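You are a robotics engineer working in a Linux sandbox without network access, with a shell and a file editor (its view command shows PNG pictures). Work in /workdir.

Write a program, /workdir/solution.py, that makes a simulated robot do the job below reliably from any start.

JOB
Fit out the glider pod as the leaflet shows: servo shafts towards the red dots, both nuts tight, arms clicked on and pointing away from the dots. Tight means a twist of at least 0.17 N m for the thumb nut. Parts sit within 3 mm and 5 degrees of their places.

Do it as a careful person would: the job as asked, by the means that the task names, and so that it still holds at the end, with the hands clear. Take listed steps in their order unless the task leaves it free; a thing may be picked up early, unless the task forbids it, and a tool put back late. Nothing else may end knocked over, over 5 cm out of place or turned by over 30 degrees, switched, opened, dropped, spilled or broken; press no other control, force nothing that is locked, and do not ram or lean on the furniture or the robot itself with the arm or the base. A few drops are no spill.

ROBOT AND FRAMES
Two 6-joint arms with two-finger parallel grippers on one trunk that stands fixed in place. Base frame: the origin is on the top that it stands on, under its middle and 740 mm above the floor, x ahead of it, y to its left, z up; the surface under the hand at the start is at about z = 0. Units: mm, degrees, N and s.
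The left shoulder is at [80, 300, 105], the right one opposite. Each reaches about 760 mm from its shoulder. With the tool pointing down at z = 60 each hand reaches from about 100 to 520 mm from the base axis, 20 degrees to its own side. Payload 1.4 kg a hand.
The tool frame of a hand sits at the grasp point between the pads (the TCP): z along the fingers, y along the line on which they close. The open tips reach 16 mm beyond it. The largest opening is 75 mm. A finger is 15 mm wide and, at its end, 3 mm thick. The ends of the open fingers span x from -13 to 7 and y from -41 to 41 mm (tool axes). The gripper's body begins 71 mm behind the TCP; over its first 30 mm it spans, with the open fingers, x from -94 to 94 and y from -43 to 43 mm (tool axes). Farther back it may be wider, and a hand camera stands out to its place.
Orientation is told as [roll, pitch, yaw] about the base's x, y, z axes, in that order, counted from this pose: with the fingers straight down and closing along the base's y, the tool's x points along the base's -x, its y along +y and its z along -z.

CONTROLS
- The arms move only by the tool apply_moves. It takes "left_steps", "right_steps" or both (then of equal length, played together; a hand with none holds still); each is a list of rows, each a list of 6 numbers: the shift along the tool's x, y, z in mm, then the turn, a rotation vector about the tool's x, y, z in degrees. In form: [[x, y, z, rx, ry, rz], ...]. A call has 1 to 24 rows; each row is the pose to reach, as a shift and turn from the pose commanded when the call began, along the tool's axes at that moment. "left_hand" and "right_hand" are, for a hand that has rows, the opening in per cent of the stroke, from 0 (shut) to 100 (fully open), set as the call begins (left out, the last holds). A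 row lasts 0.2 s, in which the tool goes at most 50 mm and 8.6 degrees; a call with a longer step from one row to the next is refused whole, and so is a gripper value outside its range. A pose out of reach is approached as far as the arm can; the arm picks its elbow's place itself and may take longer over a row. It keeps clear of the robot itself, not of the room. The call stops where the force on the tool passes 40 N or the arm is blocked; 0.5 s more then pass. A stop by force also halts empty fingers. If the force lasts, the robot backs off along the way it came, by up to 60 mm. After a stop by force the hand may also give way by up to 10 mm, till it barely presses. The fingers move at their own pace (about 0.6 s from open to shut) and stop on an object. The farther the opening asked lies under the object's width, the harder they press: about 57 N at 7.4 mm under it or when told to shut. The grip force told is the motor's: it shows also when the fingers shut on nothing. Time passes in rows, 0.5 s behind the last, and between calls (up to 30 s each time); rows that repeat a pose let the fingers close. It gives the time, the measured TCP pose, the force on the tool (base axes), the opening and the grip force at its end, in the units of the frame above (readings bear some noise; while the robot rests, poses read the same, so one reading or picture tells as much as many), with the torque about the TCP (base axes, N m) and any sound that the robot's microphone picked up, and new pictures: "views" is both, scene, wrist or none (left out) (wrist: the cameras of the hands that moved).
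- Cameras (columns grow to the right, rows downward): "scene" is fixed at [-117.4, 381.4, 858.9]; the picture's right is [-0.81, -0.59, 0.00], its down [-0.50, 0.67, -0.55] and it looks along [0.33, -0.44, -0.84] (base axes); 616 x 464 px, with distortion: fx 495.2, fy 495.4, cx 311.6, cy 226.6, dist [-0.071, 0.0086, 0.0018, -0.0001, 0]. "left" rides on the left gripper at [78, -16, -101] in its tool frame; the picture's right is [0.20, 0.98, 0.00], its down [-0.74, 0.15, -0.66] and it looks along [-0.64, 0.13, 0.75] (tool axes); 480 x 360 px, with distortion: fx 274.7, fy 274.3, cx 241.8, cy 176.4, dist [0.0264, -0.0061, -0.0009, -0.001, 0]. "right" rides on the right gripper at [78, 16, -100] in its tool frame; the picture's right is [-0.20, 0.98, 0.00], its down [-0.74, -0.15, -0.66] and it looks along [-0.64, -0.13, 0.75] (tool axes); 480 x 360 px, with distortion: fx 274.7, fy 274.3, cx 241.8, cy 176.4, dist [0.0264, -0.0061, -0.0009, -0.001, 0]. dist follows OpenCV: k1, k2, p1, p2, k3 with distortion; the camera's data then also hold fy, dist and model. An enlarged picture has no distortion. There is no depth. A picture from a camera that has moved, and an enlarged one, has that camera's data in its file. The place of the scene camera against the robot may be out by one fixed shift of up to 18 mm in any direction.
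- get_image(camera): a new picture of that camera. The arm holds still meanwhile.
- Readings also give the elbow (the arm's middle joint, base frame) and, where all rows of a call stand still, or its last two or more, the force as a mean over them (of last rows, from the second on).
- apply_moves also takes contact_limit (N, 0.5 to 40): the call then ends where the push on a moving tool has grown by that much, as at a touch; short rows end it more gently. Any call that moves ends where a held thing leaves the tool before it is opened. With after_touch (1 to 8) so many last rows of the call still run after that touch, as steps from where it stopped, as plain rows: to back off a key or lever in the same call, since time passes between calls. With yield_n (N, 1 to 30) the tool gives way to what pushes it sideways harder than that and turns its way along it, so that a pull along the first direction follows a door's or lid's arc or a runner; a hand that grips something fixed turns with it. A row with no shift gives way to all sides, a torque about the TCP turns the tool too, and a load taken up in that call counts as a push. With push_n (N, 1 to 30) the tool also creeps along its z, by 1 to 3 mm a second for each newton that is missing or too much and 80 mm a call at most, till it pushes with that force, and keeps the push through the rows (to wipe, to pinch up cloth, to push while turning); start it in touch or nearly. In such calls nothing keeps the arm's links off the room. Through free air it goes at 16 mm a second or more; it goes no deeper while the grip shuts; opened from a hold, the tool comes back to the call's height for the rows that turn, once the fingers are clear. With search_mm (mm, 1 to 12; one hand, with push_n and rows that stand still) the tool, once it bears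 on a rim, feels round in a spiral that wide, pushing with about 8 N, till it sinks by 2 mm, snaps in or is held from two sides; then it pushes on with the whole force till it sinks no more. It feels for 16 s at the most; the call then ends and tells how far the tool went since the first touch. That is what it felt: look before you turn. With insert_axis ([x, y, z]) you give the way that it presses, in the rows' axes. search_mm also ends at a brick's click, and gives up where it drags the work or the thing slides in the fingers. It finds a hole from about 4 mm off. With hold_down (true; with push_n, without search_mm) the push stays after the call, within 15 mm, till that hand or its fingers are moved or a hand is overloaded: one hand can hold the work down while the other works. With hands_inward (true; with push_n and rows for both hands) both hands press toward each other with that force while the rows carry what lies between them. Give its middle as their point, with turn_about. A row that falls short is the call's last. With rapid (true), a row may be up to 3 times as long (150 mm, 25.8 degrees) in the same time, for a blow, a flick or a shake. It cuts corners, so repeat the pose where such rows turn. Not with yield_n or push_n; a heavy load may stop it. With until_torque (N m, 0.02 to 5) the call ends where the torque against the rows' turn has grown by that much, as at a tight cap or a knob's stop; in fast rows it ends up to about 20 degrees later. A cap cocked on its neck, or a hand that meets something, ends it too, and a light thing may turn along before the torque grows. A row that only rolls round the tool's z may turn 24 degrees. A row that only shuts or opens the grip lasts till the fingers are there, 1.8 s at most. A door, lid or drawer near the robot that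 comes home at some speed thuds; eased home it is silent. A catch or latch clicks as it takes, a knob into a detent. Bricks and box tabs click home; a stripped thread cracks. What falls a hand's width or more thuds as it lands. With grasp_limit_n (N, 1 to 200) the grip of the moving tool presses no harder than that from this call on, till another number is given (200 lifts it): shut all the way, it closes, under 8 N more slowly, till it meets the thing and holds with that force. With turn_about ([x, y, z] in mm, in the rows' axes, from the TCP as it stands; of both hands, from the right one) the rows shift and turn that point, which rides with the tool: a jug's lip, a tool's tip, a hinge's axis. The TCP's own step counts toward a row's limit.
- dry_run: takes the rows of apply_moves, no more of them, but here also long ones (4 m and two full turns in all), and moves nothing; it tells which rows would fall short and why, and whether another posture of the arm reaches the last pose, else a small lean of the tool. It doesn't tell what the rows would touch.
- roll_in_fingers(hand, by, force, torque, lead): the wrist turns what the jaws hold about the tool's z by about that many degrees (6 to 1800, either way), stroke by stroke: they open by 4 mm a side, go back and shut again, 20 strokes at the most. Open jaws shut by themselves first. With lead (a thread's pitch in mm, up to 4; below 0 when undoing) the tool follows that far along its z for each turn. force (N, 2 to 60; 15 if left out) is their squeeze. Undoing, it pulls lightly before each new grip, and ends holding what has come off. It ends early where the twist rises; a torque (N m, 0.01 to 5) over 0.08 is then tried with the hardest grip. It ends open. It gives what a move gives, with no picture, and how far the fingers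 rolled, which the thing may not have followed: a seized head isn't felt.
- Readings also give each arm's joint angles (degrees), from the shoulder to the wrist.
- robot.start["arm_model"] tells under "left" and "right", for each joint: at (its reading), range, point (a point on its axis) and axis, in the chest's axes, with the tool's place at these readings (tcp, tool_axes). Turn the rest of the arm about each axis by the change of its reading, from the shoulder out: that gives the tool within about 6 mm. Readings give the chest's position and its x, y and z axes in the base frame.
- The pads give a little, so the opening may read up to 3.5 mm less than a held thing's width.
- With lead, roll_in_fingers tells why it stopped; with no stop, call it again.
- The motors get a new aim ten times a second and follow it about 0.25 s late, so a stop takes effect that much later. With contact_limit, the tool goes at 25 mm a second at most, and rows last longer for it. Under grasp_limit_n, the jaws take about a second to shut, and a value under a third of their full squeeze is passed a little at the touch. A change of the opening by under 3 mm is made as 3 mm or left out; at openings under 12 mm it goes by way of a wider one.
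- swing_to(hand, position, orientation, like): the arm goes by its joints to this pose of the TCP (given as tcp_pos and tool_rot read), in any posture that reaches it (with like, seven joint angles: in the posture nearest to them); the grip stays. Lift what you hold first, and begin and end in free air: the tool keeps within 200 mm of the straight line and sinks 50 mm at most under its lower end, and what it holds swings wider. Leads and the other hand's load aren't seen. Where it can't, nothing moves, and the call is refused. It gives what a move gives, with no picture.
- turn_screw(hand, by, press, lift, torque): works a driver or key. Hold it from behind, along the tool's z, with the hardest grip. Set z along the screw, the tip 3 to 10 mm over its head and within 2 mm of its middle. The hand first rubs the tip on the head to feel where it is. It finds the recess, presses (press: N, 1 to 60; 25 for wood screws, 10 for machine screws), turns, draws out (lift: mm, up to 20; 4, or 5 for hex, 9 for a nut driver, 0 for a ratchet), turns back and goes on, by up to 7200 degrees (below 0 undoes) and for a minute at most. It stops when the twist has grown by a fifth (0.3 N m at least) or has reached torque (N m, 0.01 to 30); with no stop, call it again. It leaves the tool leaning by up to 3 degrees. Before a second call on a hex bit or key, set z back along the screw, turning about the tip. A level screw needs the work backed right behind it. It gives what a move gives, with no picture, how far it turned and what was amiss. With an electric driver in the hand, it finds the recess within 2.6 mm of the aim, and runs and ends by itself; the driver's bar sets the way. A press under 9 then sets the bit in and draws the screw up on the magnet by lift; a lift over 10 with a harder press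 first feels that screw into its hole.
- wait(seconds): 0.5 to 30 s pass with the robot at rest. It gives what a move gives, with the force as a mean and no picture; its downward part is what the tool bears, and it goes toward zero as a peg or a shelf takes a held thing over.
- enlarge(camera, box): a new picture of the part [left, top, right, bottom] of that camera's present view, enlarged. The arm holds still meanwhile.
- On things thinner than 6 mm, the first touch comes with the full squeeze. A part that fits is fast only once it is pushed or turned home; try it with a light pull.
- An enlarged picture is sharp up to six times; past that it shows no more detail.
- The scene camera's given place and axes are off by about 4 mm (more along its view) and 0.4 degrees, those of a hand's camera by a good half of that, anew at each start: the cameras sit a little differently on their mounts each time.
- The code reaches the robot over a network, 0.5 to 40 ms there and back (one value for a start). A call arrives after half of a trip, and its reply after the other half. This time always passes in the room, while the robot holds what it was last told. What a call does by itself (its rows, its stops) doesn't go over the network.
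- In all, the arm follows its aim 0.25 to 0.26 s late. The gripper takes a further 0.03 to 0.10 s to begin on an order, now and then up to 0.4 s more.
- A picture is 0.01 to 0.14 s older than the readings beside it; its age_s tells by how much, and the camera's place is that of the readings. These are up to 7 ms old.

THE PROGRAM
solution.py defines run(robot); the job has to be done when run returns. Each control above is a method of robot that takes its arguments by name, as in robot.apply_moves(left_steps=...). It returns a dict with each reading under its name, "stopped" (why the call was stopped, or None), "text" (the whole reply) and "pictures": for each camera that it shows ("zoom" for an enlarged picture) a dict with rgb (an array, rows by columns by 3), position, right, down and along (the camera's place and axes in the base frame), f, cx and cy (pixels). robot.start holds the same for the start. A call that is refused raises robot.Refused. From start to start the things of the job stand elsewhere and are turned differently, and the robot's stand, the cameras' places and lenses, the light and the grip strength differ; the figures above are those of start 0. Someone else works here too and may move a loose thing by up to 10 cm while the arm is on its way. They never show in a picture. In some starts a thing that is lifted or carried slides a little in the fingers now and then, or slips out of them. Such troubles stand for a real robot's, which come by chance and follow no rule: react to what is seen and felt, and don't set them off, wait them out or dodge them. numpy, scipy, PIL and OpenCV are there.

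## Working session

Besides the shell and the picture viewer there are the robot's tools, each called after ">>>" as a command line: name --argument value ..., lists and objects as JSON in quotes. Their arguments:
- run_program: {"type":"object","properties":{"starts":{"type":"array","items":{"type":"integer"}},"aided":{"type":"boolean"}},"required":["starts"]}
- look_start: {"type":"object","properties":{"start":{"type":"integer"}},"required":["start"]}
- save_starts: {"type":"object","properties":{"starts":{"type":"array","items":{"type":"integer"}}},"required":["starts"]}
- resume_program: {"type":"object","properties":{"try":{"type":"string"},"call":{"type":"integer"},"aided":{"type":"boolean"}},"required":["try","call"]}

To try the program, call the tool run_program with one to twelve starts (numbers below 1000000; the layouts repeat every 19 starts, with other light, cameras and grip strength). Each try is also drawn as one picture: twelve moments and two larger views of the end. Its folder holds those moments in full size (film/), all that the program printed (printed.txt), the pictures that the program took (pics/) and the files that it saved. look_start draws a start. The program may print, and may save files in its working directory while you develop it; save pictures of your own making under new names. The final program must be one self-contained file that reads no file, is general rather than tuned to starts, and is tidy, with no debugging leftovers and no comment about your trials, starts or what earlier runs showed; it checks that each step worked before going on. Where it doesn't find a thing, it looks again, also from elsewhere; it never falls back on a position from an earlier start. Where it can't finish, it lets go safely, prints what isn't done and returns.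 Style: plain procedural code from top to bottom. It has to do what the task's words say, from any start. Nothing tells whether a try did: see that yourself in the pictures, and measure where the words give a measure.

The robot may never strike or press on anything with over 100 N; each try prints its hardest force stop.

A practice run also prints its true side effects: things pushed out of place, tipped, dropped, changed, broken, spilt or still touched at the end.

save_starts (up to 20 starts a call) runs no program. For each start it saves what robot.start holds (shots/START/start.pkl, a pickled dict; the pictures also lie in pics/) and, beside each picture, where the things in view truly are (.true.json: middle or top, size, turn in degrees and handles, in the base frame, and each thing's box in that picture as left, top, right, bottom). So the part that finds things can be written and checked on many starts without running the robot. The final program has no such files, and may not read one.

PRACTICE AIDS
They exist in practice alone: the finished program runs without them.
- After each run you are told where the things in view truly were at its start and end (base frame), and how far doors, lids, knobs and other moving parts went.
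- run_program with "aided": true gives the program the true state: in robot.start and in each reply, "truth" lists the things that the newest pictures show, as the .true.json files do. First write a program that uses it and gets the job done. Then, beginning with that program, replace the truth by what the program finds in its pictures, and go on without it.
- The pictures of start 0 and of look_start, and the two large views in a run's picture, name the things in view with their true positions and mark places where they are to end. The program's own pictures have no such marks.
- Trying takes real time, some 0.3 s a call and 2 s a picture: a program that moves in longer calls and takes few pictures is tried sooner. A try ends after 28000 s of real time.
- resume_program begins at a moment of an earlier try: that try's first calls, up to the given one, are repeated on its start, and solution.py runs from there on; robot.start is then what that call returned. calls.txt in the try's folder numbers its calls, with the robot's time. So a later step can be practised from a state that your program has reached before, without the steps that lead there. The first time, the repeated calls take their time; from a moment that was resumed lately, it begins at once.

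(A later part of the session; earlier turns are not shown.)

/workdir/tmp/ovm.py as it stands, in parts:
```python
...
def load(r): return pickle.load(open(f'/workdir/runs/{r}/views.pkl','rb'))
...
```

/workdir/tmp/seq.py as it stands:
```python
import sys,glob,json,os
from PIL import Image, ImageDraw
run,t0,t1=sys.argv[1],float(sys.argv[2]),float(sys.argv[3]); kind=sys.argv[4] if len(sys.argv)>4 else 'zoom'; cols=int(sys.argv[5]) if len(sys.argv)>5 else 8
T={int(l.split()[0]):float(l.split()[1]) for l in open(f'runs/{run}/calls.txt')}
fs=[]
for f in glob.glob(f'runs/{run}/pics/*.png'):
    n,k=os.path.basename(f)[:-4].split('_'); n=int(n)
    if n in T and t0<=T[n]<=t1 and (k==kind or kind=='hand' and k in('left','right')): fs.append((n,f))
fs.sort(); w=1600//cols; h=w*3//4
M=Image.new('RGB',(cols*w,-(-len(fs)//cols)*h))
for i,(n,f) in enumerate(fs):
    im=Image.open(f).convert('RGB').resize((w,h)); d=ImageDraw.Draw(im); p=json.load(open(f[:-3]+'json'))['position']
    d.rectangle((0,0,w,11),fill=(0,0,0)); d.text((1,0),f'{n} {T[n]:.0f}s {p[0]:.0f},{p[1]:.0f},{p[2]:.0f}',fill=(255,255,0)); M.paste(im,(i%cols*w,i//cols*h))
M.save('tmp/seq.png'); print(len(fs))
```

>>> run_program --starts '[612,613,614,615,616,617,618,619,620,621,622,623]'

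```text
start 612: the program ran to its end; ended at 1196 s after 926 calls; force stops 0; side effects: none; picture: runs/065_start612/film.png
truly, at the start (base frame, mm): standard servo middle [403.0, -26.0, 23.0], turned 162.0 degrees; standard servo middle [346.0, 158.0, 23.0], turned -53.0 degrees; standard servo middle [477.0, 23.0, 23.0], turned -149.0 degrees; clamp frame middle [414.0, -185.0, 18.0], turned -90.0 degrees; receiver battery middle [487.0, 98.0, 15.0], turned 79.0 degrees; servo arm middle [282.0, -343.0, 21.0], turned -90.0 degrees; servo arm middle [334.0, -343.0, 21.0], turned -90.0 degrees; servo arm middle [386.0, -343.0, 21.0], turned -90.0 degrees; thumb nut middle [466.0, -384.0, 7.0], turned 119.0 degrees; thumb nut middle [221.0, -276.0, 7.0], turned 153.0 degrees; trailing edge strip middle [394.0, 305.0, 18.0], turned 0.0 degrees; top spar middle [394.0, 274.0, 15.0], turned 0.0 degrees; leading edge strip middle [394.0, 336.0, 20.0], turned 0.0 degrees; top spar middle [394.0, 243.0, 15.0], turned 0.0 degrees; slotted spar middle [394.0, 367.0, 19.0], turned 0.0 degrees; slotted spar middle [394.0, 398.0, 19.0], turned 0.0 degrees
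truly, at the end (base frame, mm): standard servo middle [285.0, -100.0, 53.0], turned -90.0 degrees; standard servo middle [285.0, -145.0, 53.0], turned -90.0 degrees; standard servo middle [285.0, -55.0, 53.0], turned -90.0 degrees; clamp frame middle [286.0, -101.0, 60.0], turned -90.0 degrees; receiver battery middle [285.0, 52.0, 57.0], turned -90.0 degrees; servo arm middle [285.0, -55.0, 76.0], turned -90.0 degrees; servo arm middle [285.0, -100.0, 76.0], turned -91.0 degrees; servo arm middle [285.0, -145.0, 76.0], turned -90.0 degrees; thumb nut middle [285.0, -190.0, 69.0], turned 152.0 degrees; thumb nut middle [285.0, -10.0, 69.0], turned -75.0 degrees; trailing edge strip middle [394.0, 305.0, 18.0], turned 0.0 degrees; top spar middle [394.0, 243.0, 15.0], turned 0.0 degrees
The pod is fitted out.

start 613: the program ran to its end; ended at 1230 s after 1053 calls; force stops 0; side effects: none; picture: runs/065_start613/film.png
truly, at the start (base frame, mm): standard servo middle [408.0, 261.0, 23.0], turned 137.0 degrees; standard servo middle [337.0, 189.0, 23.0], turned -28.0 degrees; standard servo middle [264.0, 288.0, 23.0], turned 23.0 degrees; clamp frame middle [314.0, -85.0, 18.0], turned -90.0 degrees; receiver battery middle [300.0, 97.0, 15.0], turned -119.0 degrees; servo arm middle [234.0, -243.0, 21.0], turned -90.0 degrees; servo arm middle [286.0, -243.0, 21.0], turned -90.0 degrees; thumb nut middle [275.0, -360.0, 7.0], turned 73.0 degrees; top spar middle [294.0, 343.0, 15.0], turned 0.0 degrees; top spar middle [294.0, 374.0, 15.0], turned 0.0 degrees; trailing edge strip middle [294.0, 405.0, 18.0], turned 0.0 degrees; leading edge strip middle [294.0, 436.0, 20.0], turned 0.0 degrees; slotted spar middle [294.0, 467.0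, 19.0], turned 0.0 degrees; slotted spar middle [294.0, 498.0, 19.0], turned 0.0 degrees; glider leaflet middle [544.0, -6.0, 133.0], turned -88.0 degrees
truly, at the end (base frame, mm): standard servo middle [185.0, 45.0, 53.0], turned -90.0 degrees; standard servo middle [185.0, -45.0, 53.0], turned -90.0 degrees; standard servo middle [185.0, 0.0, 53.0], turned -90.0 degrees; clamp frame middle [185.0, 0.0, 60.0], turned -90.0 degrees; receiver battery middle [184.0, 151.0, 57.0], turned 90.0 degrees; servo arm middle [184.0, -45.0, 76.0], turned -89.0 degrees; servo arm middle [184.0, 0.0, 76.0], turned -89.0 degrees; servo arm middle [185.0, 45.0, 76.0], turned -89.0 degrees; thumb nut middle [185.0, -90.0, 69.0], turned 156.0 degrees; thumb nut middle [185.0, 90.0, 69.0], turned -65.0 degrees; top spar middle [294.0, 374.0, 15.0], turned 0.0 degrees; trailing edge strip middle [294.0, 405.0, 18.0], turned 0.0 degrees; top spar middle [294.0, 343.0, 15.0], turned 0.0 degrees; leading edge strip middle [294.0, 436.0, 20.0], turned 0.0 degrees; slotted spar middle [294.0, 467.0, 19.0], turned 0.0 degrees; slotted spar middle [294.0, 498.0, 19.0], turned 0.0 degrees
The pod is fitted out.

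start 614: the program ran to its end; ended at 1206 s after 960 calls; force stops 0; side effects: none; picture: runs/065_start614/film.png
truly, at the start (base frame, mm): standard servo middle [451.0, 36.0, 23.0], turned -123.0 degrees; standard servo middle [308.0, 164.0, 23.0], turned 163.0 degrees; standard servo middle [507.0, 335.0, 23.0], turned 77.0 degrees; clamp frame middle [364.0, -35.0, 18.0], turned -90.0 degrees; receiver battery middle [417.0, 265.0, 15.0], turned 14.0 degrees; servo arm middle [232.0, -193.0, 21.0], turned -90.0 degrees; servo arm middle [284.0, -193.0, 21.0], turned -90.0 degrees; servo arm middle [336.0, -193.0, 21.0], turned -90.0 degrees; thumb nut middle [356.0, 103.0, 7.0], turned -13.0 degrees; thumb nut middle [52.0, -100.0, 7.0], turned 97.0 degrees; top spar middle [344.0, 393.0, 15.0], turned 0.0 degrees; top spar middle [344.0, 424.0, 15.0], turned 0.0 degrees; trailing edge strip middle [344.0, 455.0, 18.0], turned 0.0 degrees; leading edge strip middle [344.0, 486.0, 20.0], turned 0.0 degrees; slotted spar middle [344.0, 517.0, 19.0], turned 0.0 degrees; slotted spar middle [344.0, 548.0, 19.0], turned 0.0 degrees
truly, at the end (base frame, mm): standard servo middle [235.0, 5.0, 53.0], turned -90.0 degrees; standard servo middle [235.0, 50.0, 53.0], turned -90.0 degrees; standard servo middle [235.0, 95.0, 53.0], turned -90.0 degrees; clamp frame middle [234.0, 50.0, 60.0], turned -90.0 degrees; receiver battery middle [417.0, 265.0, 15.0], turned 14.0 degrees; servo arm middle [284.0, -193.0, 21.0], turned -90.0 degrees; servo arm middle [336.0, -193.0, 21.0], turned -90.0 degrees; thumb nut middle [235.0, -40.0, 69.0], turned 3.0 degrees; thumb nut middle [-31.0, -84.0, 7.0], turned 11.0 degrees; top spar middle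 [344.0, 393.0, 15.0], turned 0.0 degrees; top spar middle [344.0, 424.0, 15.0], turned 0.0 degrees; trailing edge strip middle [344.0, 455.0, 18.0], turned 0.0 degrees; leading edge strip middle [344.0, 486.0, 20.0], turned 0.0 degrees; slotted spar middle [344.0, 517.0, 19.0], turned 0.0 degrees; slotted spar middle [344.0, 548.0, 19.0], turned 0.0 degrees; locating rod middle [451.0, 675.0, 23.0], turned -90.0 degrees
Stopped: no nut is to be found within reach. Not fitted: nut (1), arm (3), battery (1).

start 615: the program ran to its end; ended at 1194 s after 927 calls; force stops 0; side effects: none; picture: runs/065_start615/film.png
truly, at the start (base frame, mm): standard servo middle [303.0, 262.0, 23.0], turned -162.0 degrees; standard servo middle [482.0, 133.0, 23.0], turned -111.0 degrees; standard servo middle [389.0, 95.0, 23.0], turned -35.0 degrees; clamp frame middle [414.0, -85.0, 18.0], turned -90.0 degrees; receiver battery middle [496.0, -5.0, 15.0], turned -110.0 degrees; servo arm middle [282.0, -243.0, 21.0], turned -90.0 degrees; servo arm middle [334.0, -243.0, 21.0], turned -90.0 degrees; servo arm middle [386.0, -243.0, 21.0], turned -90.0 degrees; thumb nut middle [496.0, -155.0, 7.0], turned -139.0 degrees; thumb nut middle [357.0, -166.0, 7.0], turned -6.0 degrees; top spar middle [394.0, 343.0, 15.0], turned 0.0 degrees; top spar middle [394.0, 374.0, 15.0], turned 0.0 degrees; trailing edge strip middle [394.0, 405.0, 18.0], turned 0.0 degrees; leading edge strip middle [394.0, 436.0, 20.0], turned 0.0 degrees; slotted spar middle [394.0, 467.0, 19.0], turned 0.0 degrees; slotted spar middle [394.0, 498.0, 19.0], turned 0.0 degrees
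truly, at the end (base frame, mm): standard servo middle [285.0, 45.0, 53.0], turned -90.0 degrees; standard servo middle [285.0, -45.0, 53.0], turned -90.0 degrees; standard servo middle [285.0, 0.0, 53.0], turned -90.0 degrees; clamp frame middle [285.0, 0.0, 60.0], turned -90.0 degrees; receiver battery middle [286.0, 152.0, 57.0], turned -90.0 degrees; servo arm middle [285.0, 45.0, 76.0], turned -91.0 degrees; servo arm middle [284.0, 0.0, 76.0], turned -90.0 degrees; servo arm middle [285.0, -45.0, 76.0], turned -90.0 degrees; thumb nut middle [285.0, 90.0, 69.0], turned -64.0 degrees; thumb nut middle [285.0, -90.0, 69.0], turned -3.0 degrees; top spar middle [394.0, 374.0, 15.0], turned 0.0 degrees; trailing edge strip middle [394.0, 405.0, 18.0], turned 0.0 degrees; top spar middle [394.0, 343.0, 15.0], turned 0.0 degrees; leading edge strip middle [394.0, 436.0, 20.0], turned 0.0 degrees; slotted spar middle [394.0, 467.0, 19.0], turned 0.0 degrees; slotted spar middle [394.0, 498.0, 19.0], turned 0.0 degrees
The pod is fitted out.

start 616: the program ran to its end; ended at 1156 s after 1111 calls; force stops 0; side effects: none; picture: runs/065_start616/film.png
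truly, at the start (base frame, mm): standard servo middle [490.0, -164.0, 23.0], turned -151.0 degrees; standard servo middle [461.0, 178.0, 23.0], turned -161.0 degrees; clamp frame middle [414.0, -185.0, 18.0], turned -90.0 degrees; receiver battery middle [482.0, -291.0, 15.0], turned -88.0 degrees; servo arm middle [282.0, -343.0, 21.0], turned -90.0 degrees; servo arm middle [334.0, -343.0, 21.0], turned -90.0 degrees; servo arm middle [386.0, -343.0, 21.0], turned -90.0 degrees; thumb nut middle [104.0, -134.0, 7.0], turned 0.0 degrees; thumb nut middle [205.0, -477.0, 7.0], turned 158.0 degrees; trailing edge strip middle [394.0, 305.0, 18.0], turned 0.0 degrees; top spar middle [394.0, 274.0, 15.0], turned 0.0 degrees; leading edge strip middle [394.0, 336.0, 20.0], turned 0.0 degrees; top spar middle [394.0, 243.0, 15.0], turned 0.0 degrees; slotted spar middle [394.0, 367.0, 19.0], turned 0.0 degrees; slotted spar middle [394.0, 398.0, 19.0], turned 0.0 degrees; wing joiner rod middle [467.0, 525.0, 24.0], turned -90.0 degrees
truly, at the end (base frame, mm): standard servo middle [285.0, -55.0, 53.0], turned -90.0 degrees; standard servo middle [285.0, -145.0, 53.0], turned -90.0 degrees; standard servo middle [285.0, -100.0, 53.0], turned -90.0 degrees; clamp frame middle [285.0, -99.0, 60.0], turned -90.0 degrees; receiver battery middle [285.0, 52.0, 57.0], turned -90.0 degrees; servo arm middle [285.0, -100.0, 76.0], turned -90.0 degrees; servo arm middle [285.0, -145.0, 76.0], turned -90.0 degrees; servo arm middle [285.0, -55.0, 76.0], turned -89.0 degrees; thumb nut middle [285.0, -190.0, 69.0], turned 16.0 degrees; thumb nut middle [285.0, -10.0, 69.0], turned 125.0 degrees; slotted spar middle [394.0, 367.0, 19.0], turned 0.0 degrees; leading edge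 strip middle [394.0, 336.0, 20.0], turned 0.0 degrees; slotted spar middle [394.0, 398.0, 19.0], turned 0.0 degrees; trailing edge strip middle [394.0, 305.0, 18.0], turned 0.0 degrees; top spar middle [394.0, 274.0, 15.0], turned 0.0 degrees; top spar middle [394.0, 243.0, 15.0], turned 0.0 degrees
The pod is fitted out.

start 617: the program ran to its end; ended at 1243 s after 947 calls; force stops 0; side effects: none; picture: runs/065_start617/film.png
truly, at the start (base frame, mm): standard servo middle [529.0, 341.0, 23.0], turned -118.0 degrees; standard servo middle [430.0, 380.0, 23.0], turned 89.0 degrees; standard servo middle [406.0, 174.0, 23.0], turned -73.0 degrees; clamp frame middle [414.0, 15.0, 18.0], turned -90.0 degrees; receiver battery middle [493.0, 171.0, 15.0], turned 129.0 degrees; servo arm middle [282.0, -143.0, 21.0], turned -90.0 degrees; servo arm middle [334.0, -143.0, 21.0], turned -90.0 degrees; servo arm middle [386.0, -143.0, 21.0], turned -90.0 degrees; thumb nut middle [352.0, -281.0, 7.0], turned 131.0 degrees; thumb nut middle [488.0, -92.0, 7.0], turned 81.0 degrees; top spar middle [394.0, 443.0, 15.0], turned 0.0 degrees; top spar middle [394.0, 474.0, 15.0], turned 0.0 degrees; trailing edge strip middle [394.0, 505.0, 18.0], turned 0.0 degrees; leading edge strip middle [394.0, 536.0, 20.0], turned 0.0 degrees; slotted spar middle [394.0, 567.0, 19.0], turned 0.0 degrees; slotted spar middle [394.0, 598.0, 19.0], turned 0.0 degrees
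truly, at the end (base frame, mm): standard servo middle [285.0, 100.0, 53.0], turned -90.0 degrees; standard servo middle [285.0, 145.0, 53.0], turned -90.0 degrees; standard servo middle [285.0, 55.0, 53.0], turned -90.0 degrees; clamp frame middle [286.0, 100.0, 60.0], turned -90.0 degrees; receiver battery middle [285.0, 251.0, 57.0], turned 90.0 degrees; servo arm middle [285.0, 145.0, 76.0], turned -90.0 degrees; servo arm middle [285.0, 100.0, 76.0], turned -89.0 degrees; servo arm middle [285.0, 55.0, 76.0], turned -89.0 degrees; thumb nut middle [285.0, 10.0, 69.0], turned 156.0 degrees; thumb nut middle [285.0, 190.0, 69.0], turned -163.0 degrees; top spar middle [394.0, 443.0, 15.0], turned 0.0 degrees; top spar middle [394.0, 474.0, 15.0], turned 0.0 degrees; trailing edge strip middle [394.0, 505.0, 18.0], turned 0.0 degrees; leading edge strip middle [394.0, 536.0, 20.0], turned 0.0 degrees; slotted spar middle [394.0, 567.0, 19.0], turned 0.0 degrees; slotted spar middle [394.0, 598.0, 19.0], turned 0.0 degrees
The pod is fitted out.

start 618: the program ran to its end; ended at 1623 s after 1416 calls; force stops 0; side effects: none; picture: runs/065_start618/film.png
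truly, at the start (base frame, mm): standard servo middle [350.0, 331.0, 23.0], turned -117.0 degrees; standard servo middle [397.0, 216.0, 23.0], turned 125.0 degrees; standard servo middle [546.0, 315.0, 23.0], turned -169.0 degrees; clamp frame middle [414.0, -35.0, 18.0], turned -90.0 degrees; receiver battery middle [267.0, 314.0, 15.0], turned -20.0 degrees; servo arm middle [282.0, -193.0, 21.0], turned -90.0 degrees; servo arm middle [334.0, -193.0, 21.0], turned -90.0 degrees; servo arm middle [386.0, -193.0, 21.0], turned -90.0 degrees; thumb nut middle [271.0, -335.0, 7.0], turned 26.0 degrees; thumb nut middle [475.0, -190.0, 7.0], turned -93.0 degrees; top spar middle [394.0, 393.0, 15.0], turned 0.0 degrees; top spar middle [394.0, 424.0, 15.0], turned 0.0 degrees; trailing edge strip middle [394.0, 455.0, 18.0], turned 0.0 degrees; leading edge strip middle [394.0, 486.0, 20.0], turned 0.0 degrees; slotted spar middle [394.0, 517.0, 19.0], turned 0.0 degrees; slotted spar middle [394.0, 548.0, 19.0], turned 0.0 degrees
truly, at the end (base frame, mm): standard servo middle [285.0, 95.0, 53.0], turned -90.0 degrees; standard servo middle [285.0, 5.0, 53.0], turned -90.0 degrees; standard servo middle [285.0, 50.0, 53.0], turned -90.0 degrees; clamp frame middle [285.0, 49.0, 60.0], turned -90.0 degrees; receiver battery middle [285.0, 202.0, 57.0], turned -90.0 degrees; servo arm middle [285.0, 95.0, 76.0], turned -90.0 degrees; servo arm middle [285.0, 50.0, 76.0], turned -90.0 degrees; servo arm middle [285.0, 5.0, 76.0], turned -89.0 degrees; thumb nut middle [285.0, -40.0, 69.0], turned 71.0 degrees; thumb nut middle [285.0, 140.0, 69.0], turned -96.0 degrees; top spar middle [394.0, 393.0, 15.0], turned 0.0 degrees; top spar middle [394.0, 424.0,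 15.0], turned 0.0 degrees; trailing edge strip middle [394.0, 455.0, 18.0], turned 0.0 degrees; leading edge strip middle [394.0, 486.0, 20.0], turned 0.0 degrees; slotted spar middle [394.0, 517.0, 19.0], turned 0.0 degrees; slotted spar middle [394.0, 548.0, 19.0], turned 0.0 degrees
The pod is fitted out.

start 619: the program ran to its end; ended at 2161 s after 1667 calls; force stops 0; side effects: none; picture: runs/065_start619/film.png
truly, at the start (base frame, mm): standard servo middle [355.0, 378.0, 23.0], turned -128.0 degrees; standard servo middle [438.0, 341.0, 23.0], turned -5.0 degrees; standard servo middle [472.0, 127.0, 23.0], turned 4.0 degrees; clamp frame middle [414.0, 15.0, 18.0], turned -90.0 degrees; receiver battery middle [391.0, 184.0, 15.0], turned -105.0 degrees; servo arm middle [282.0, -143.0, 21.0], turned -90.0 degrees; servo arm middle [334.0, -143.0, 21.0], turned -90.0 degrees; servo arm middle [386.0, -143.0, 21.0], turned -90.0 degrees; thumb nut middle [353.0, -8.0, 7.0], turned -139.0 degrees; top spar middle [394.0, 443.0, 15.0], turned 0.0 degrees; top spar middle [394.0, 474.0, 15.0], turned 0.0 degrees; trailing edge strip middle [394.0, 505.0, 18.0], turned 0.0 degrees; leading edge strip middle [394.0, 536.0, 20.0], turned 0.0 degrees; slotted spar middle [394.0, 567.0, 19.0], turned 0.0 degrees; glider leaflet middle [654.0, 115.0, 133.0], turned -90.0 degrees; slotted spar middle [394.0, 598.0, 19.0], turned 0.0 degrees
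truly, at the end (base frame, mm): standard servo middle [285.0, 100.0, 53.0], turned -90.0 degrees; standard servo middle [285.0, 145.0, 53.0], turned -90.0 degrees; standard servo middle [285.0, 55.0, 53.0], turned -90.0 degrees; clamp frame middle [285.0, 100.0, 60.0], turned -90.0 degrees; receiver battery middle [409.0, 190.0, 15.0], turned -175.0 degrees; servo arm middle [285.0, 100.0, 76.0], turned -89.0 degrees; servo arm middle [285.0, 145.0, 76.0], turned -91.0 degrees; servo arm middle [285.0, 55.0, 76.0], turned -89.0 degrees; thumb nut middle [285.0, 10.0, 69.0], turned -94.0 degrees; thumb nut middle [285.0, 190.0, 69.0], turned 170.0 degrees; top spar middle [394.0, 443.0, 15.0], turned 0.0 degrees; top spar middle [394.0, 474.0, 15.0], turned 0.0 degrees; trailing edge strip middle [394.0, 505.0, 18.0], turned 0.0 degrees; leading edge strip middle [394.0, 536.0, 20.0], turned 0.0 degrees; slotted spar middle [394.0, 567.0, 19.0], turned 0.0 degrees; slotted spar middle [394.0, 598.0, 19.0], turned 0.0 degrees
Stopped: the battery doesn't go into its place. Not fitted: battery (1).

start 620: the program ran to its end; ended at 1578 s after 1347 calls; force stops 0; side effects: none; picture: runs/065_start620/film.png
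truly, at the start (base frame, mm): standard servo middle [440.0, 201.0, 23.0], turned -95.0 degrees; standard servo middle [474.0, 320.0, 23.0], turned -139.0 degrees; standard servo middle [101.0, 48.0, 23.0], turned -68.0 degrees; clamp frame middle [414.0, 15.0, 18.0], turned -90.0 degrees; receiver battery middle [492.0, -66.0, 15.0], turned 27.0 degrees; servo arm middle [282.0, -143.0, 21.0], turned -90.0 degrees; servo arm middle [334.0, -143.0, 21.0], turned -90.0 degrees; servo arm middle [386.0, -143.0, 21.0], turned -90.0 degrees; thumb nut middle [149.0, -111.0, 7.0], turned -177.0 degrees; thumb nut middle [498.0, -146.0, 7.0], turned -54.0 degrees; top spar middle [394.0, 443.0, 15.0], turned 0.0 degrees; top spar middle [394.0, 474.0, 15.0], turned 0.0 degrees; trailing edge strip middle [394.0, 505.0, 18.0], turned 0.0 degrees; leading edge strip middle [394.0, 536.0, 20.0], turned 0.0 degrees; slotted spar middle [394.0, 567.0, 19.0], turned 0.0 degrees; slotted spar middle [394.0, 598.0, 19.0], turned 0.0 degrees
truly, at the end (base frame, mm): standard servo middle [285.0, 100.0, 53.0], turned -90.0 degrees; standard servo middle [285.0, 55.0, 53.0], turned -90.0 degrees; standard servo middle [285.0, 145.0, 53.0], turned -90.0 degrees; clamp frame middle [285.0, 99.0, 60.0], turned -90.0 degrees; receiver battery middle [286.0, 252.0, 57.0], turned -90.0 degrees; servo arm middle [285.0, 145.0, 76.0], turned -91.0 degrees; servo arm middle [285.0, 100.0, 76.0], turned -88.0 degrees; servo arm middle [285.0, 55.0, 76.0], turned -90.0 degrees; thumb nut middle [285.0, 10.0, 69.0], turned -83.0 degrees; thumb nut middle [285.0, 190.0, 69.0], turned -19.0 degrees; top spar middle [394.0, 443.0, 15.0], turned 0.0 degrees; top spar middle [394.0, 474.0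, 15.0], turned 0.0 degrees; trailing edge strip middle [394.0, 505.0, 18.0], turned 0.0 degrees; leading edge strip middle [394.0, 536.0, 20.0], turned 0.0 degrees; slotted spar middle [394.0, 567.0, 19.0], turned 0.0 degrees; slotted spar middle [394.0, 598.0, 19.0], turned 0.0 degrees
The pod is fitted out.

start 621: the program ran to its end; ended at 1246 s after 1025 calls; force stops 0; side effects: none; picture: runs/065_start621/film.png
truly, at the start (base frame, mm): standard servo middle [323.0, 294.0, 23.0], turned 1.0 degrees; standard servo middle [389.0, 197.0, 23.0], turned -15.0 degrees; clamp frame middle [414.0, -35.0, 18.0], turned -90.0 degrees; receiver battery middle [452.0, 181.0, 15.0], turned 108.0 degrees; servo arm middle [282.0, -193.0, 21.0], turned -90.0 degrees; servo arm middle [334.0, -193.0, 21.0], turned -90.0 degrees; servo arm middle [386.0, -193.0, 21.0], turned -90.0 degrees; thumb nut middle [411.0, -247.0, 15.0], turned 14.0 degrees; thumb nut middle [336.0, -123.0, 7.0], turned 151.0 degrees; top spar middle [394.0, 393.0, 15.0], turned 0.0 degrees; top spar middle [394.0, 424.0, 15.0], turned 0.0 degrees; trailing edge strip middle [394.0, 455.0, 18.0], turned 0.0 degrees; leading edge strip middle [394.0, 486.0, 20.0], turned 0.0 degrees; slotted spar middle [394.0, 517.0, 19.0], turned 0.0 degrees; slotted spar middle [394.0, 548.0, 19.0], turned 0.0 degrees; glider leaflet middle [638.0, 34.0, 133.0], turned -89.0 degrees
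truly, at the end (base frame, mm): standard servo middle [285.0, 95.0, 53.0], turned -90.0 degrees; standard servo middle [285.0, 50.0, 53.0], turned -90.0 degrees; standard servo middle [285.0, 5.0, 53.0], turned -90.0 degrees; clamp frame middle [286.0, 50.0, 60.0], turned -90.0 degrees; receiver battery middle [286.0, 203.0, 57.0], turned -90.0 degrees; servo arm middle [285.0, 95.0, 76.0], turned -89.0 degrees; servo arm middle [285.0, 50.0, 76.0], turned -88.0 degrees; servo arm middle [285.0, 6.0, 76.0], turned -91.0 degrees; thumb nut middle [285.0, -40.0, 69.0], turned 91.0 degrees; thumb nut middle [285.0, 140.0, 69.0], turned -82.0 degrees; top spar middle [394.0, 393.0, 15.0], turned 0.0 degrees; top spar middle [394.0, 424.0, 15.0], turned 0.0 degrees; trailing edge strip middle [394.0, 455.0, 18.0], turned 0.0 degrees; leading edge strip middle [394.0, 486.0, 20.0], turned 0.0 degrees; slotted spar middle [394.0, 517.0, 19.0], turned 0.0 degrees; slotted spar middle [394.0, 548.0, 19.0], turned 0.0 degrees
The pod is fitted out.

start 622: the program ran to its end; ended at 1268 s after 1155 calls; force stops 0; side effects: none; picture: runs/065_start622/film.png
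truly, at the start (base frame, mm): standard servo middle [294.0, 269.0, 23.0], turned -69.0 degrees; standard servo middle [398.0, 82.0, 23.0], turned -25.0 degrees; standard servo middle [349.0, -248.0, 23.0], turned 105.0 degrees; clamp frame middle [314.0, -85.0, 18.0], turned -90.0 degrees; receiver battery middle [405.0, 218.0, 15.0], turned 173.0 degrees; servo arm middle [182.0, -243.0, 21.0], turned -90.0 degrees; servo arm middle [234.0, -243.0, 21.0], turned -90.0 degrees; servo arm middle [286.0, -243.0, 21.0], turned -90.0 degrees; thumb nut middle [227.0, -306.0, 15.0], turned 144.0 degrees; top spar middle [294.0, 343.0, 15.0], turned 0.0 degrees; top spar middle [294.0, 374.0, 15.0], turned 0.0 degrees; trailing edge strip middle [294.0, 405.0, 18.0], turned 0.0 degrees; leading edge strip middle [294.0, 436.0, 20.0], turned 0.0 degrees; slotted spar middle [294.0, 467.0, 19.0], turned 0.0 degrees; slotted spar middle [294.0, 498.0, 19.0], turned 0.0 degrees; glider leaflet middle [538.0, -63.0, 133.0], turned -90.0 degrees
truly, at the end (base frame, mm): standard servo middle [185.0, -45.0, 53.0], turned -90.0 degrees; standard servo middle [185.0, 45.0, 53.0], turned -90.0 degrees; standard servo middle [185.0, 0.0, 53.0], turned -90.0 degrees; clamp frame middle [186.0, 0.0, 60.0], turned -90.0 degrees; receiver battery middle [185.0, 152.0, 57.0], turned 90.0 degrees; servo arm middle [185.0, -45.0, 76.0], turned -89.0 degrees; servo arm middle [185.0, 0.0, 76.0], turned -89.0 degrees; servo arm middle [185.0, 45.0, 76.0], turned -90.0 degrees; thumb nut middle [185.0, 90.0, 69.0], turned 66.0 degrees; thumb nut middle [185.0, -90.0, 69.0], turned -103.0 degrees; top spar middle [294.0, 374.0, 15.0], turned 0.0 degrees; top spar middle [294.0, 343.0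, 15.0], turned 0.0 degrees; trailing edge strip middle [294.0, 405.0, 18.0], turned 0.0 degrees; leading edge strip middle [294.0, 436.0, 20.0], turned 0.0 degrees; slotted spar middle [294.0, 467.0, 19.0], turned 0.0 degrees; slotted spar middle [294.0, 498.0, 19.0], turned 0.0 degrees
The pod is fitted out.

start 623: the program ran to its end; ended at 1125 s after 862 calls; force stops 0; side effects: none; picture: runs/065_start623/film.png
truly, at the start (base frame, mm): standard servo middle [254.0, -94.0, 23.0], turned 7.0 degrees; standard servo middle [390.0, 26.0, 23.0], turned -77.0 degrees; standard servo middle [397.0, -142.0, 23.0], turned 43.0 degrees; clamp frame middle [314.0, -135.0, 18.0], turned -90.0 degrees; receiver battery middle [310.0, 74.0, 15.0], turned -171.0 degrees; servo arm middle [182.0, -293.0, 21.0], turned -90.0 degrees; servo arm middle [234.0, -293.0, 21.0], turned -90.0 degrees; servo arm middle [286.0, -293.0, 21.0], turned -90.0 degrees; thumb nut middle [365.0, -339.0, 7.0], turned -3.0 degrees; thumb nut middle [377.0, -219.0, 7.0], turned 94.0 degrees; top spar middle [294.0, 293.0, 15.0], turned 0.0 degrees; top spar middle [294.0, 324.0, 15.0], turned 0.0 degrees; trailing edge strip middle [294.0, 355.0, 18.0], turned 0.0 degrees; leading edge strip middle [294.0, 386.0, 20.0], turned 0.0 degrees; slotted spar middle [294.0, 417.0, 19.0], turned 0.0 degrees; slotted spar middle [294.0, 448.0, 19.0], turned 0.0 degrees
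truly, at the end (base frame, mm): standard servo middle [185.0, -50.0, 53.0], turned -90.0 degrees; standard servo middle [185.0, -5.0, 53.0], turned -90.0 degrees; standard servo middle [185.0, -95.0, 53.0], turned -90.0 degrees; clamp frame middle [186.0, -49.0, 60.0], turned -90.0 degrees; receiver battery middle [185.0, 103.0, 57.0], turned 90.0 degrees; servo arm middle [185.0, -4.0, 76.0], turned -93.0 degrees; servo arm middle [185.0, -50.0, 76.0], turned -89.0 degrees; servo arm middle [184.0, -95.0, 76.0], turned -90.0 degrees; thumb nut middle [185.0, -140.0, 69.0], turned 47.0 degrees; thumb nut middle [185.0, 40.0, 69.0], turned -159.0 degrees; leading edge strip middle [294.0, 386.0, 20.0], turned 0.0 degrees; trailing edge strip middle [294.0, 355.0, 18.0], turned 0.0 degrees; slotted spar middle [294.0, 417.0, 19.0], turned 0.0 degrees; slotted spar middle [294.0, 448.0, 19.0], turned 0.0 degrees; glider leaflet middle [543.0, -80.0, 133.0], turned -90.0 degrees
The pod is fitted out.
```

```bash
cd /workdir && python tmp/seq.py 065_start619 1450 2200 zoom 10
```

```text
99
```

View /workdir/tmp/seq.png

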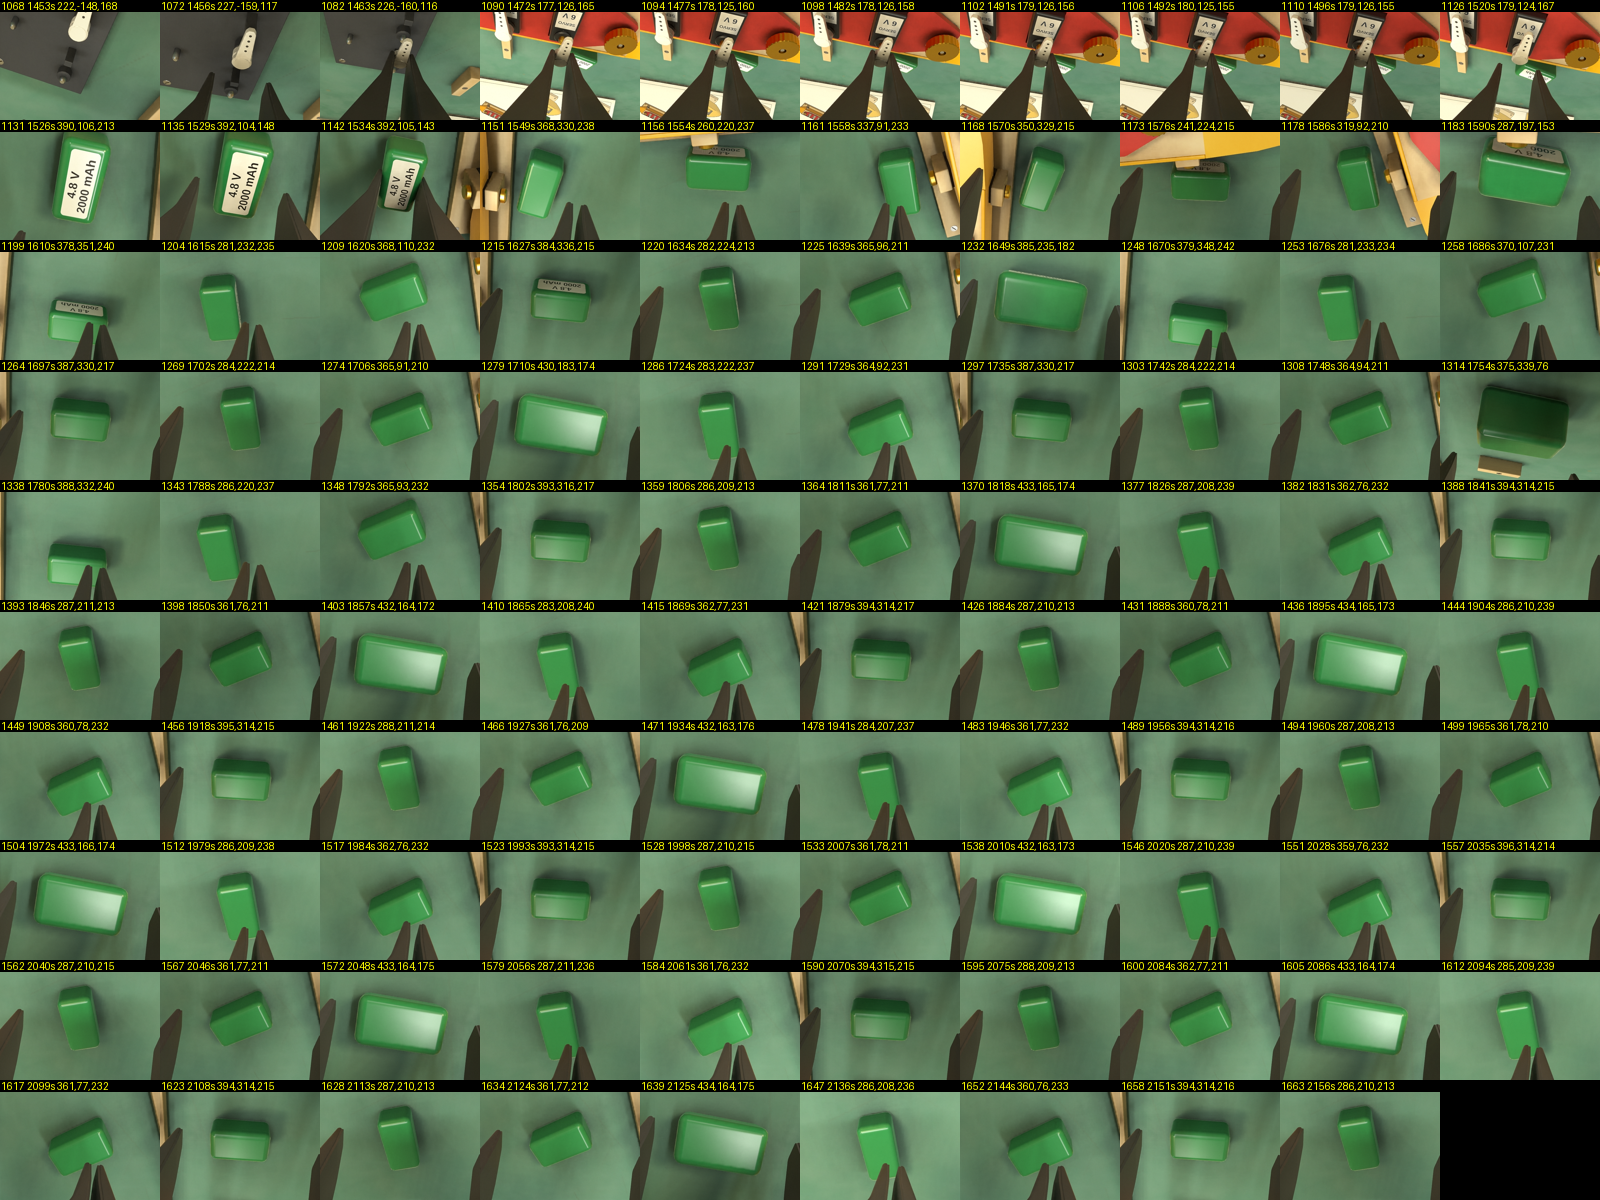

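View /workdir/runs/065_start614/film.png

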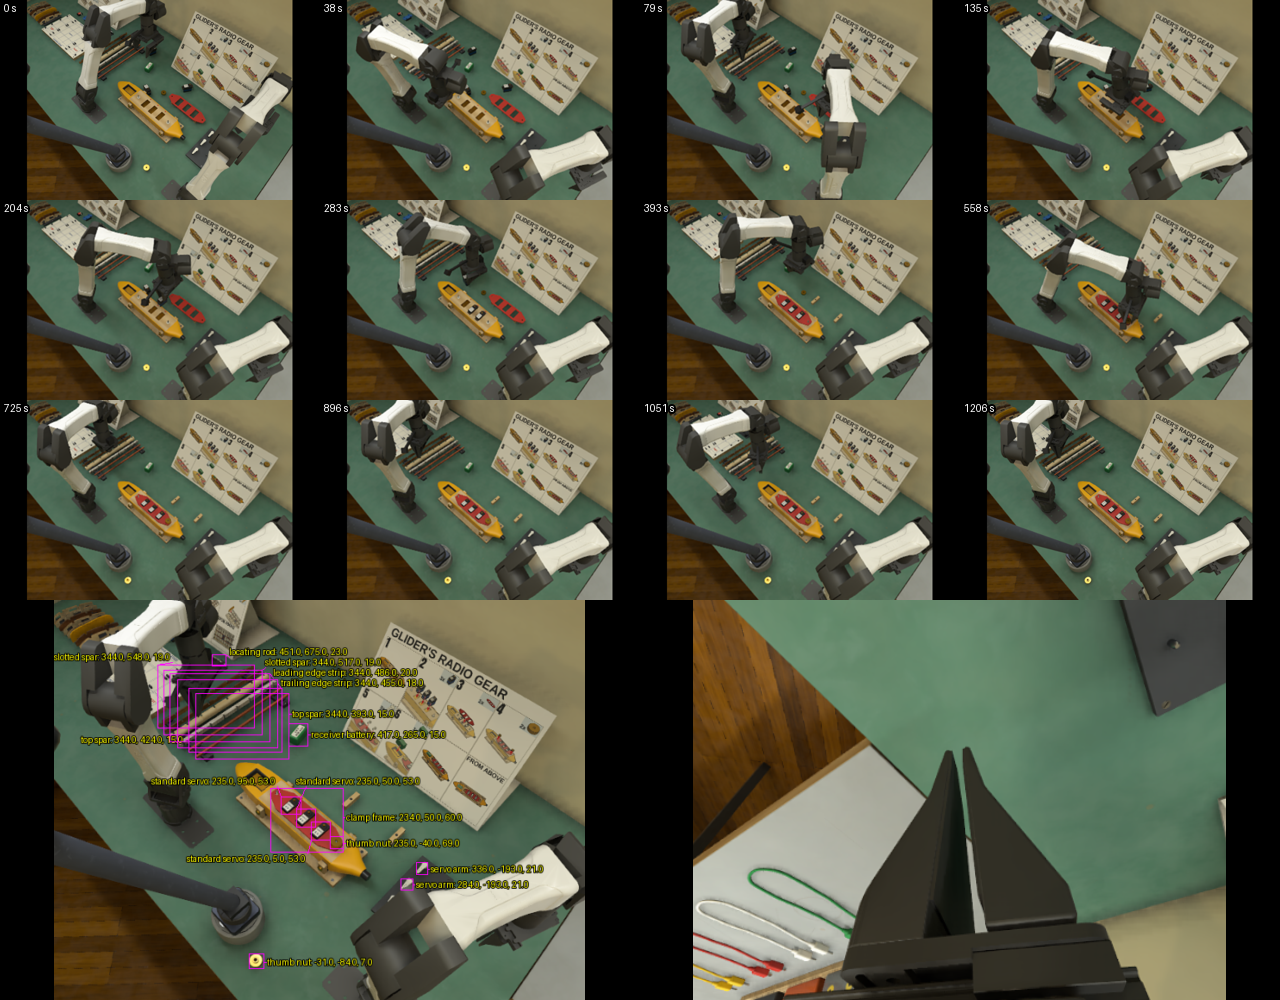

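```bash
cd /workdir && python tmp/seq.py 065_start614 640 900 hand 8 && cp tmp/seq.png tmp/seq614.png; python - <<'EOF'
import pickle,glob,numpy as np
s=pickle.load(open(sorted(glob.glob('shots/*/start.pkl'))[0],'rb'))
for h in('left','right'):
    m=s['arm_model'][h]; print(h,m['range'],m['point'],m['axis'])
EOF
cat tmp/sm.py; cat tmp/t_302.py; cat tmp/t_lie2.py
```

```text
28
left [[-148.0, 173.0], [-88.0, 118.0], [0.0, 0.0], [2.0, 175.0], [-88.0, 88.0], [2.0, 178.0], [-118.0, 118.0]] [[60.0, 300.0, -40.9], [80.0, 299.9, 0.0], [80.0, 299.9, 0.0], [194.8, 299.2, 237.8], [446.9, 297.7, 247.8], [484.6, 297.5, 172.8], [444.3, 297.7, 138.5]] [[0.0, 0.0, -1.0], [0.0059, 1.0, 0.0], [0.0, 0.0, 0.0], [0.0059, 1.0, 0.0], [0.0059, 1.0, 0.0], [0.9997, -0.0059, -0.0234], [0.0234, 0.002, 0.9997]]
right [[-148.0, 173.0], [-88.0, 118.0], [0.0, 0.0], [2.0, 175.0], [-88.0, 88.0], [2.0, 178.0], [-118.0, 118.0]] [[60.0, -300.0, -40.9], [80.0, -299.9, 0.0], [80.0, -299.9, 0.0], [197.3, -299.1, 236.6], [448.9, -297.6, 254.4], [486.3, -297.4, 179.4], [445.9, -297.5, 145.2]] [[0.0, 0.0, 1.0], [-0.0062, 1.0, 0.0], [0.0, 0.0, 0.0], [-0.0062, 1.0, 0.0], [-0.0062, 1.0, 0.0], [-0.9996, -0.0062, 0.0272], [-0.0272, 0.0034, -0.9996]]
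# sm.py RUN : one-line-per-event summary of the troubles in each try
import glob,re,sys,os
for d in sorted(glob.glob(f'/workdir/runs/{sys.argv[1]}_start*'),key=lambda s:int(s.split('start')[1])):
    L=open(d+'/log.txt').read().split('\n');out=[];lined=0
    for l in L:
        w=l.split()
        if l.startswith('WAY'): out.append(' |%s%s%s%s%s'%(w[2][0],w[1],w[3][0].upper(),'' if w[5]=='0' else '/'+w[5],'' if w[6]=='True' else ' DRAG' if w[6]=='drag' else ' relay'));lined=0;shut=0
        elif ' lined ' in l:
            lined+=1
            if 'False' in l: out.append('LINE!')
            elif lined>1: out.append('re')
        elif 'shut dz' in l:
            shut+=1
            if shut>1: out.append('g')
        elif re.search('(pick|approach|enter|click|screw|in_place|again) False',l): out.append(re.search('(pick|approach|enter|click|screw|in_place|again) False',l)[1].upper()+'!')
        elif 'STOP' in l and 'torque grew' not in l: out.append('STOP(%s %s)'%(w[0],re.sub(r'.*?hand\): ','',l,count=1)[:48]))
        elif 'leant' in l: out.append('LEANT'+w[0])
        elif 'heard' in l and 'snap' not in l: out.append('H(%s)'%re.search('heard:? (.{0,20})',l)[1])
        elif 'survey' in l and out: out.append('survey')
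    print(d.split('start')[1],open(d+'/printed.txt').read().strip()[-90:].replace('\n',' '),'::',' '.join(out)[:int(sys.argv[2]) if len(sys.argv)>2 else 520])
from lib0 import *
import json
vs=[]
for n in ('652_right','653_zoom'):
    p=json.load(open('/workdir/runs/059_start302/pics/%s.json'%n));p['rgb']=np.array(Image.open('/workdir/runs/059_start302/pics/%s.png'%n).convert('RGB'))
    if 'f' not in p: p['f']=p['fx']
    vs.append(new_view(p,stated_camera(p)))
vs[1].camera=vs[0].camera
g=max(spot(vs[1],'nut'),key=lambda o:o.hits).pose
for o in (OUTLINES['nut'],nut_outline(BRIGHT)):
    f=fit(vs,o,levelled(g),(5,5,4,.05,.05,8),4,solids_at('nut',g));print(f.share,f.hits,f.pose[:3,3])
from lib0 import *
import re,sys
kinds=sys.argv[1].split(',');tot=ok=0
for r in sys.argv[2:]:
    n=3;seen=[];out=[]
    for l in open('/workdir/runs/%s/log.txt'%r.replace('_','_start')):
        m=re.match(r'\s+lie examine (\d)',l)
        if m: n=int(m[1])
        m=re.search(r'EXAM #\d+ v(\d+) (\w+) \[(.*?)\].* true \(\[(.*?)\], (\S+), (\S+)\)',l)
        if not m or m[2] not in kinds: continue
        p=np.array(m[3].split(),float);tp=np.array(m[4].split(','),float);tt=float(m[6])
        false=norm(p[:2]-tp[:2])>35 or tp[2]>(12 if m[2]=='arm' else 40)
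        if sum(norm(p-q)<5 for q in seen)>=1: continue
        seen.append(p);i=int(m[1])
        try: views=[get_view(r,k,1) for k in range(i-n+1,i+1)]
        except Exception as e: continue
        one=lie_at(views,m[2],p);t=0 if one.lie is None else norm(one.lie.turn)
        bare=np.mean([bare_round(v,m[2],aligned(b,m[2],one.pose).pose) for v,b in zip(views,ballots_for(views,m[2]))]);good=one.share<.3 if false else abs(t-tt)<8 and one.share>.3;tot+=1;ok+=good
        out.append('%sv%d:%s%d/%d:%02d:b%02d'%(('' if good else '**')+'F'*int(false),i,m[2][0],t,tt,one.share*100,bare*100))
    print(r,' '.join(out),flush=True)
print(ok,tot)
```

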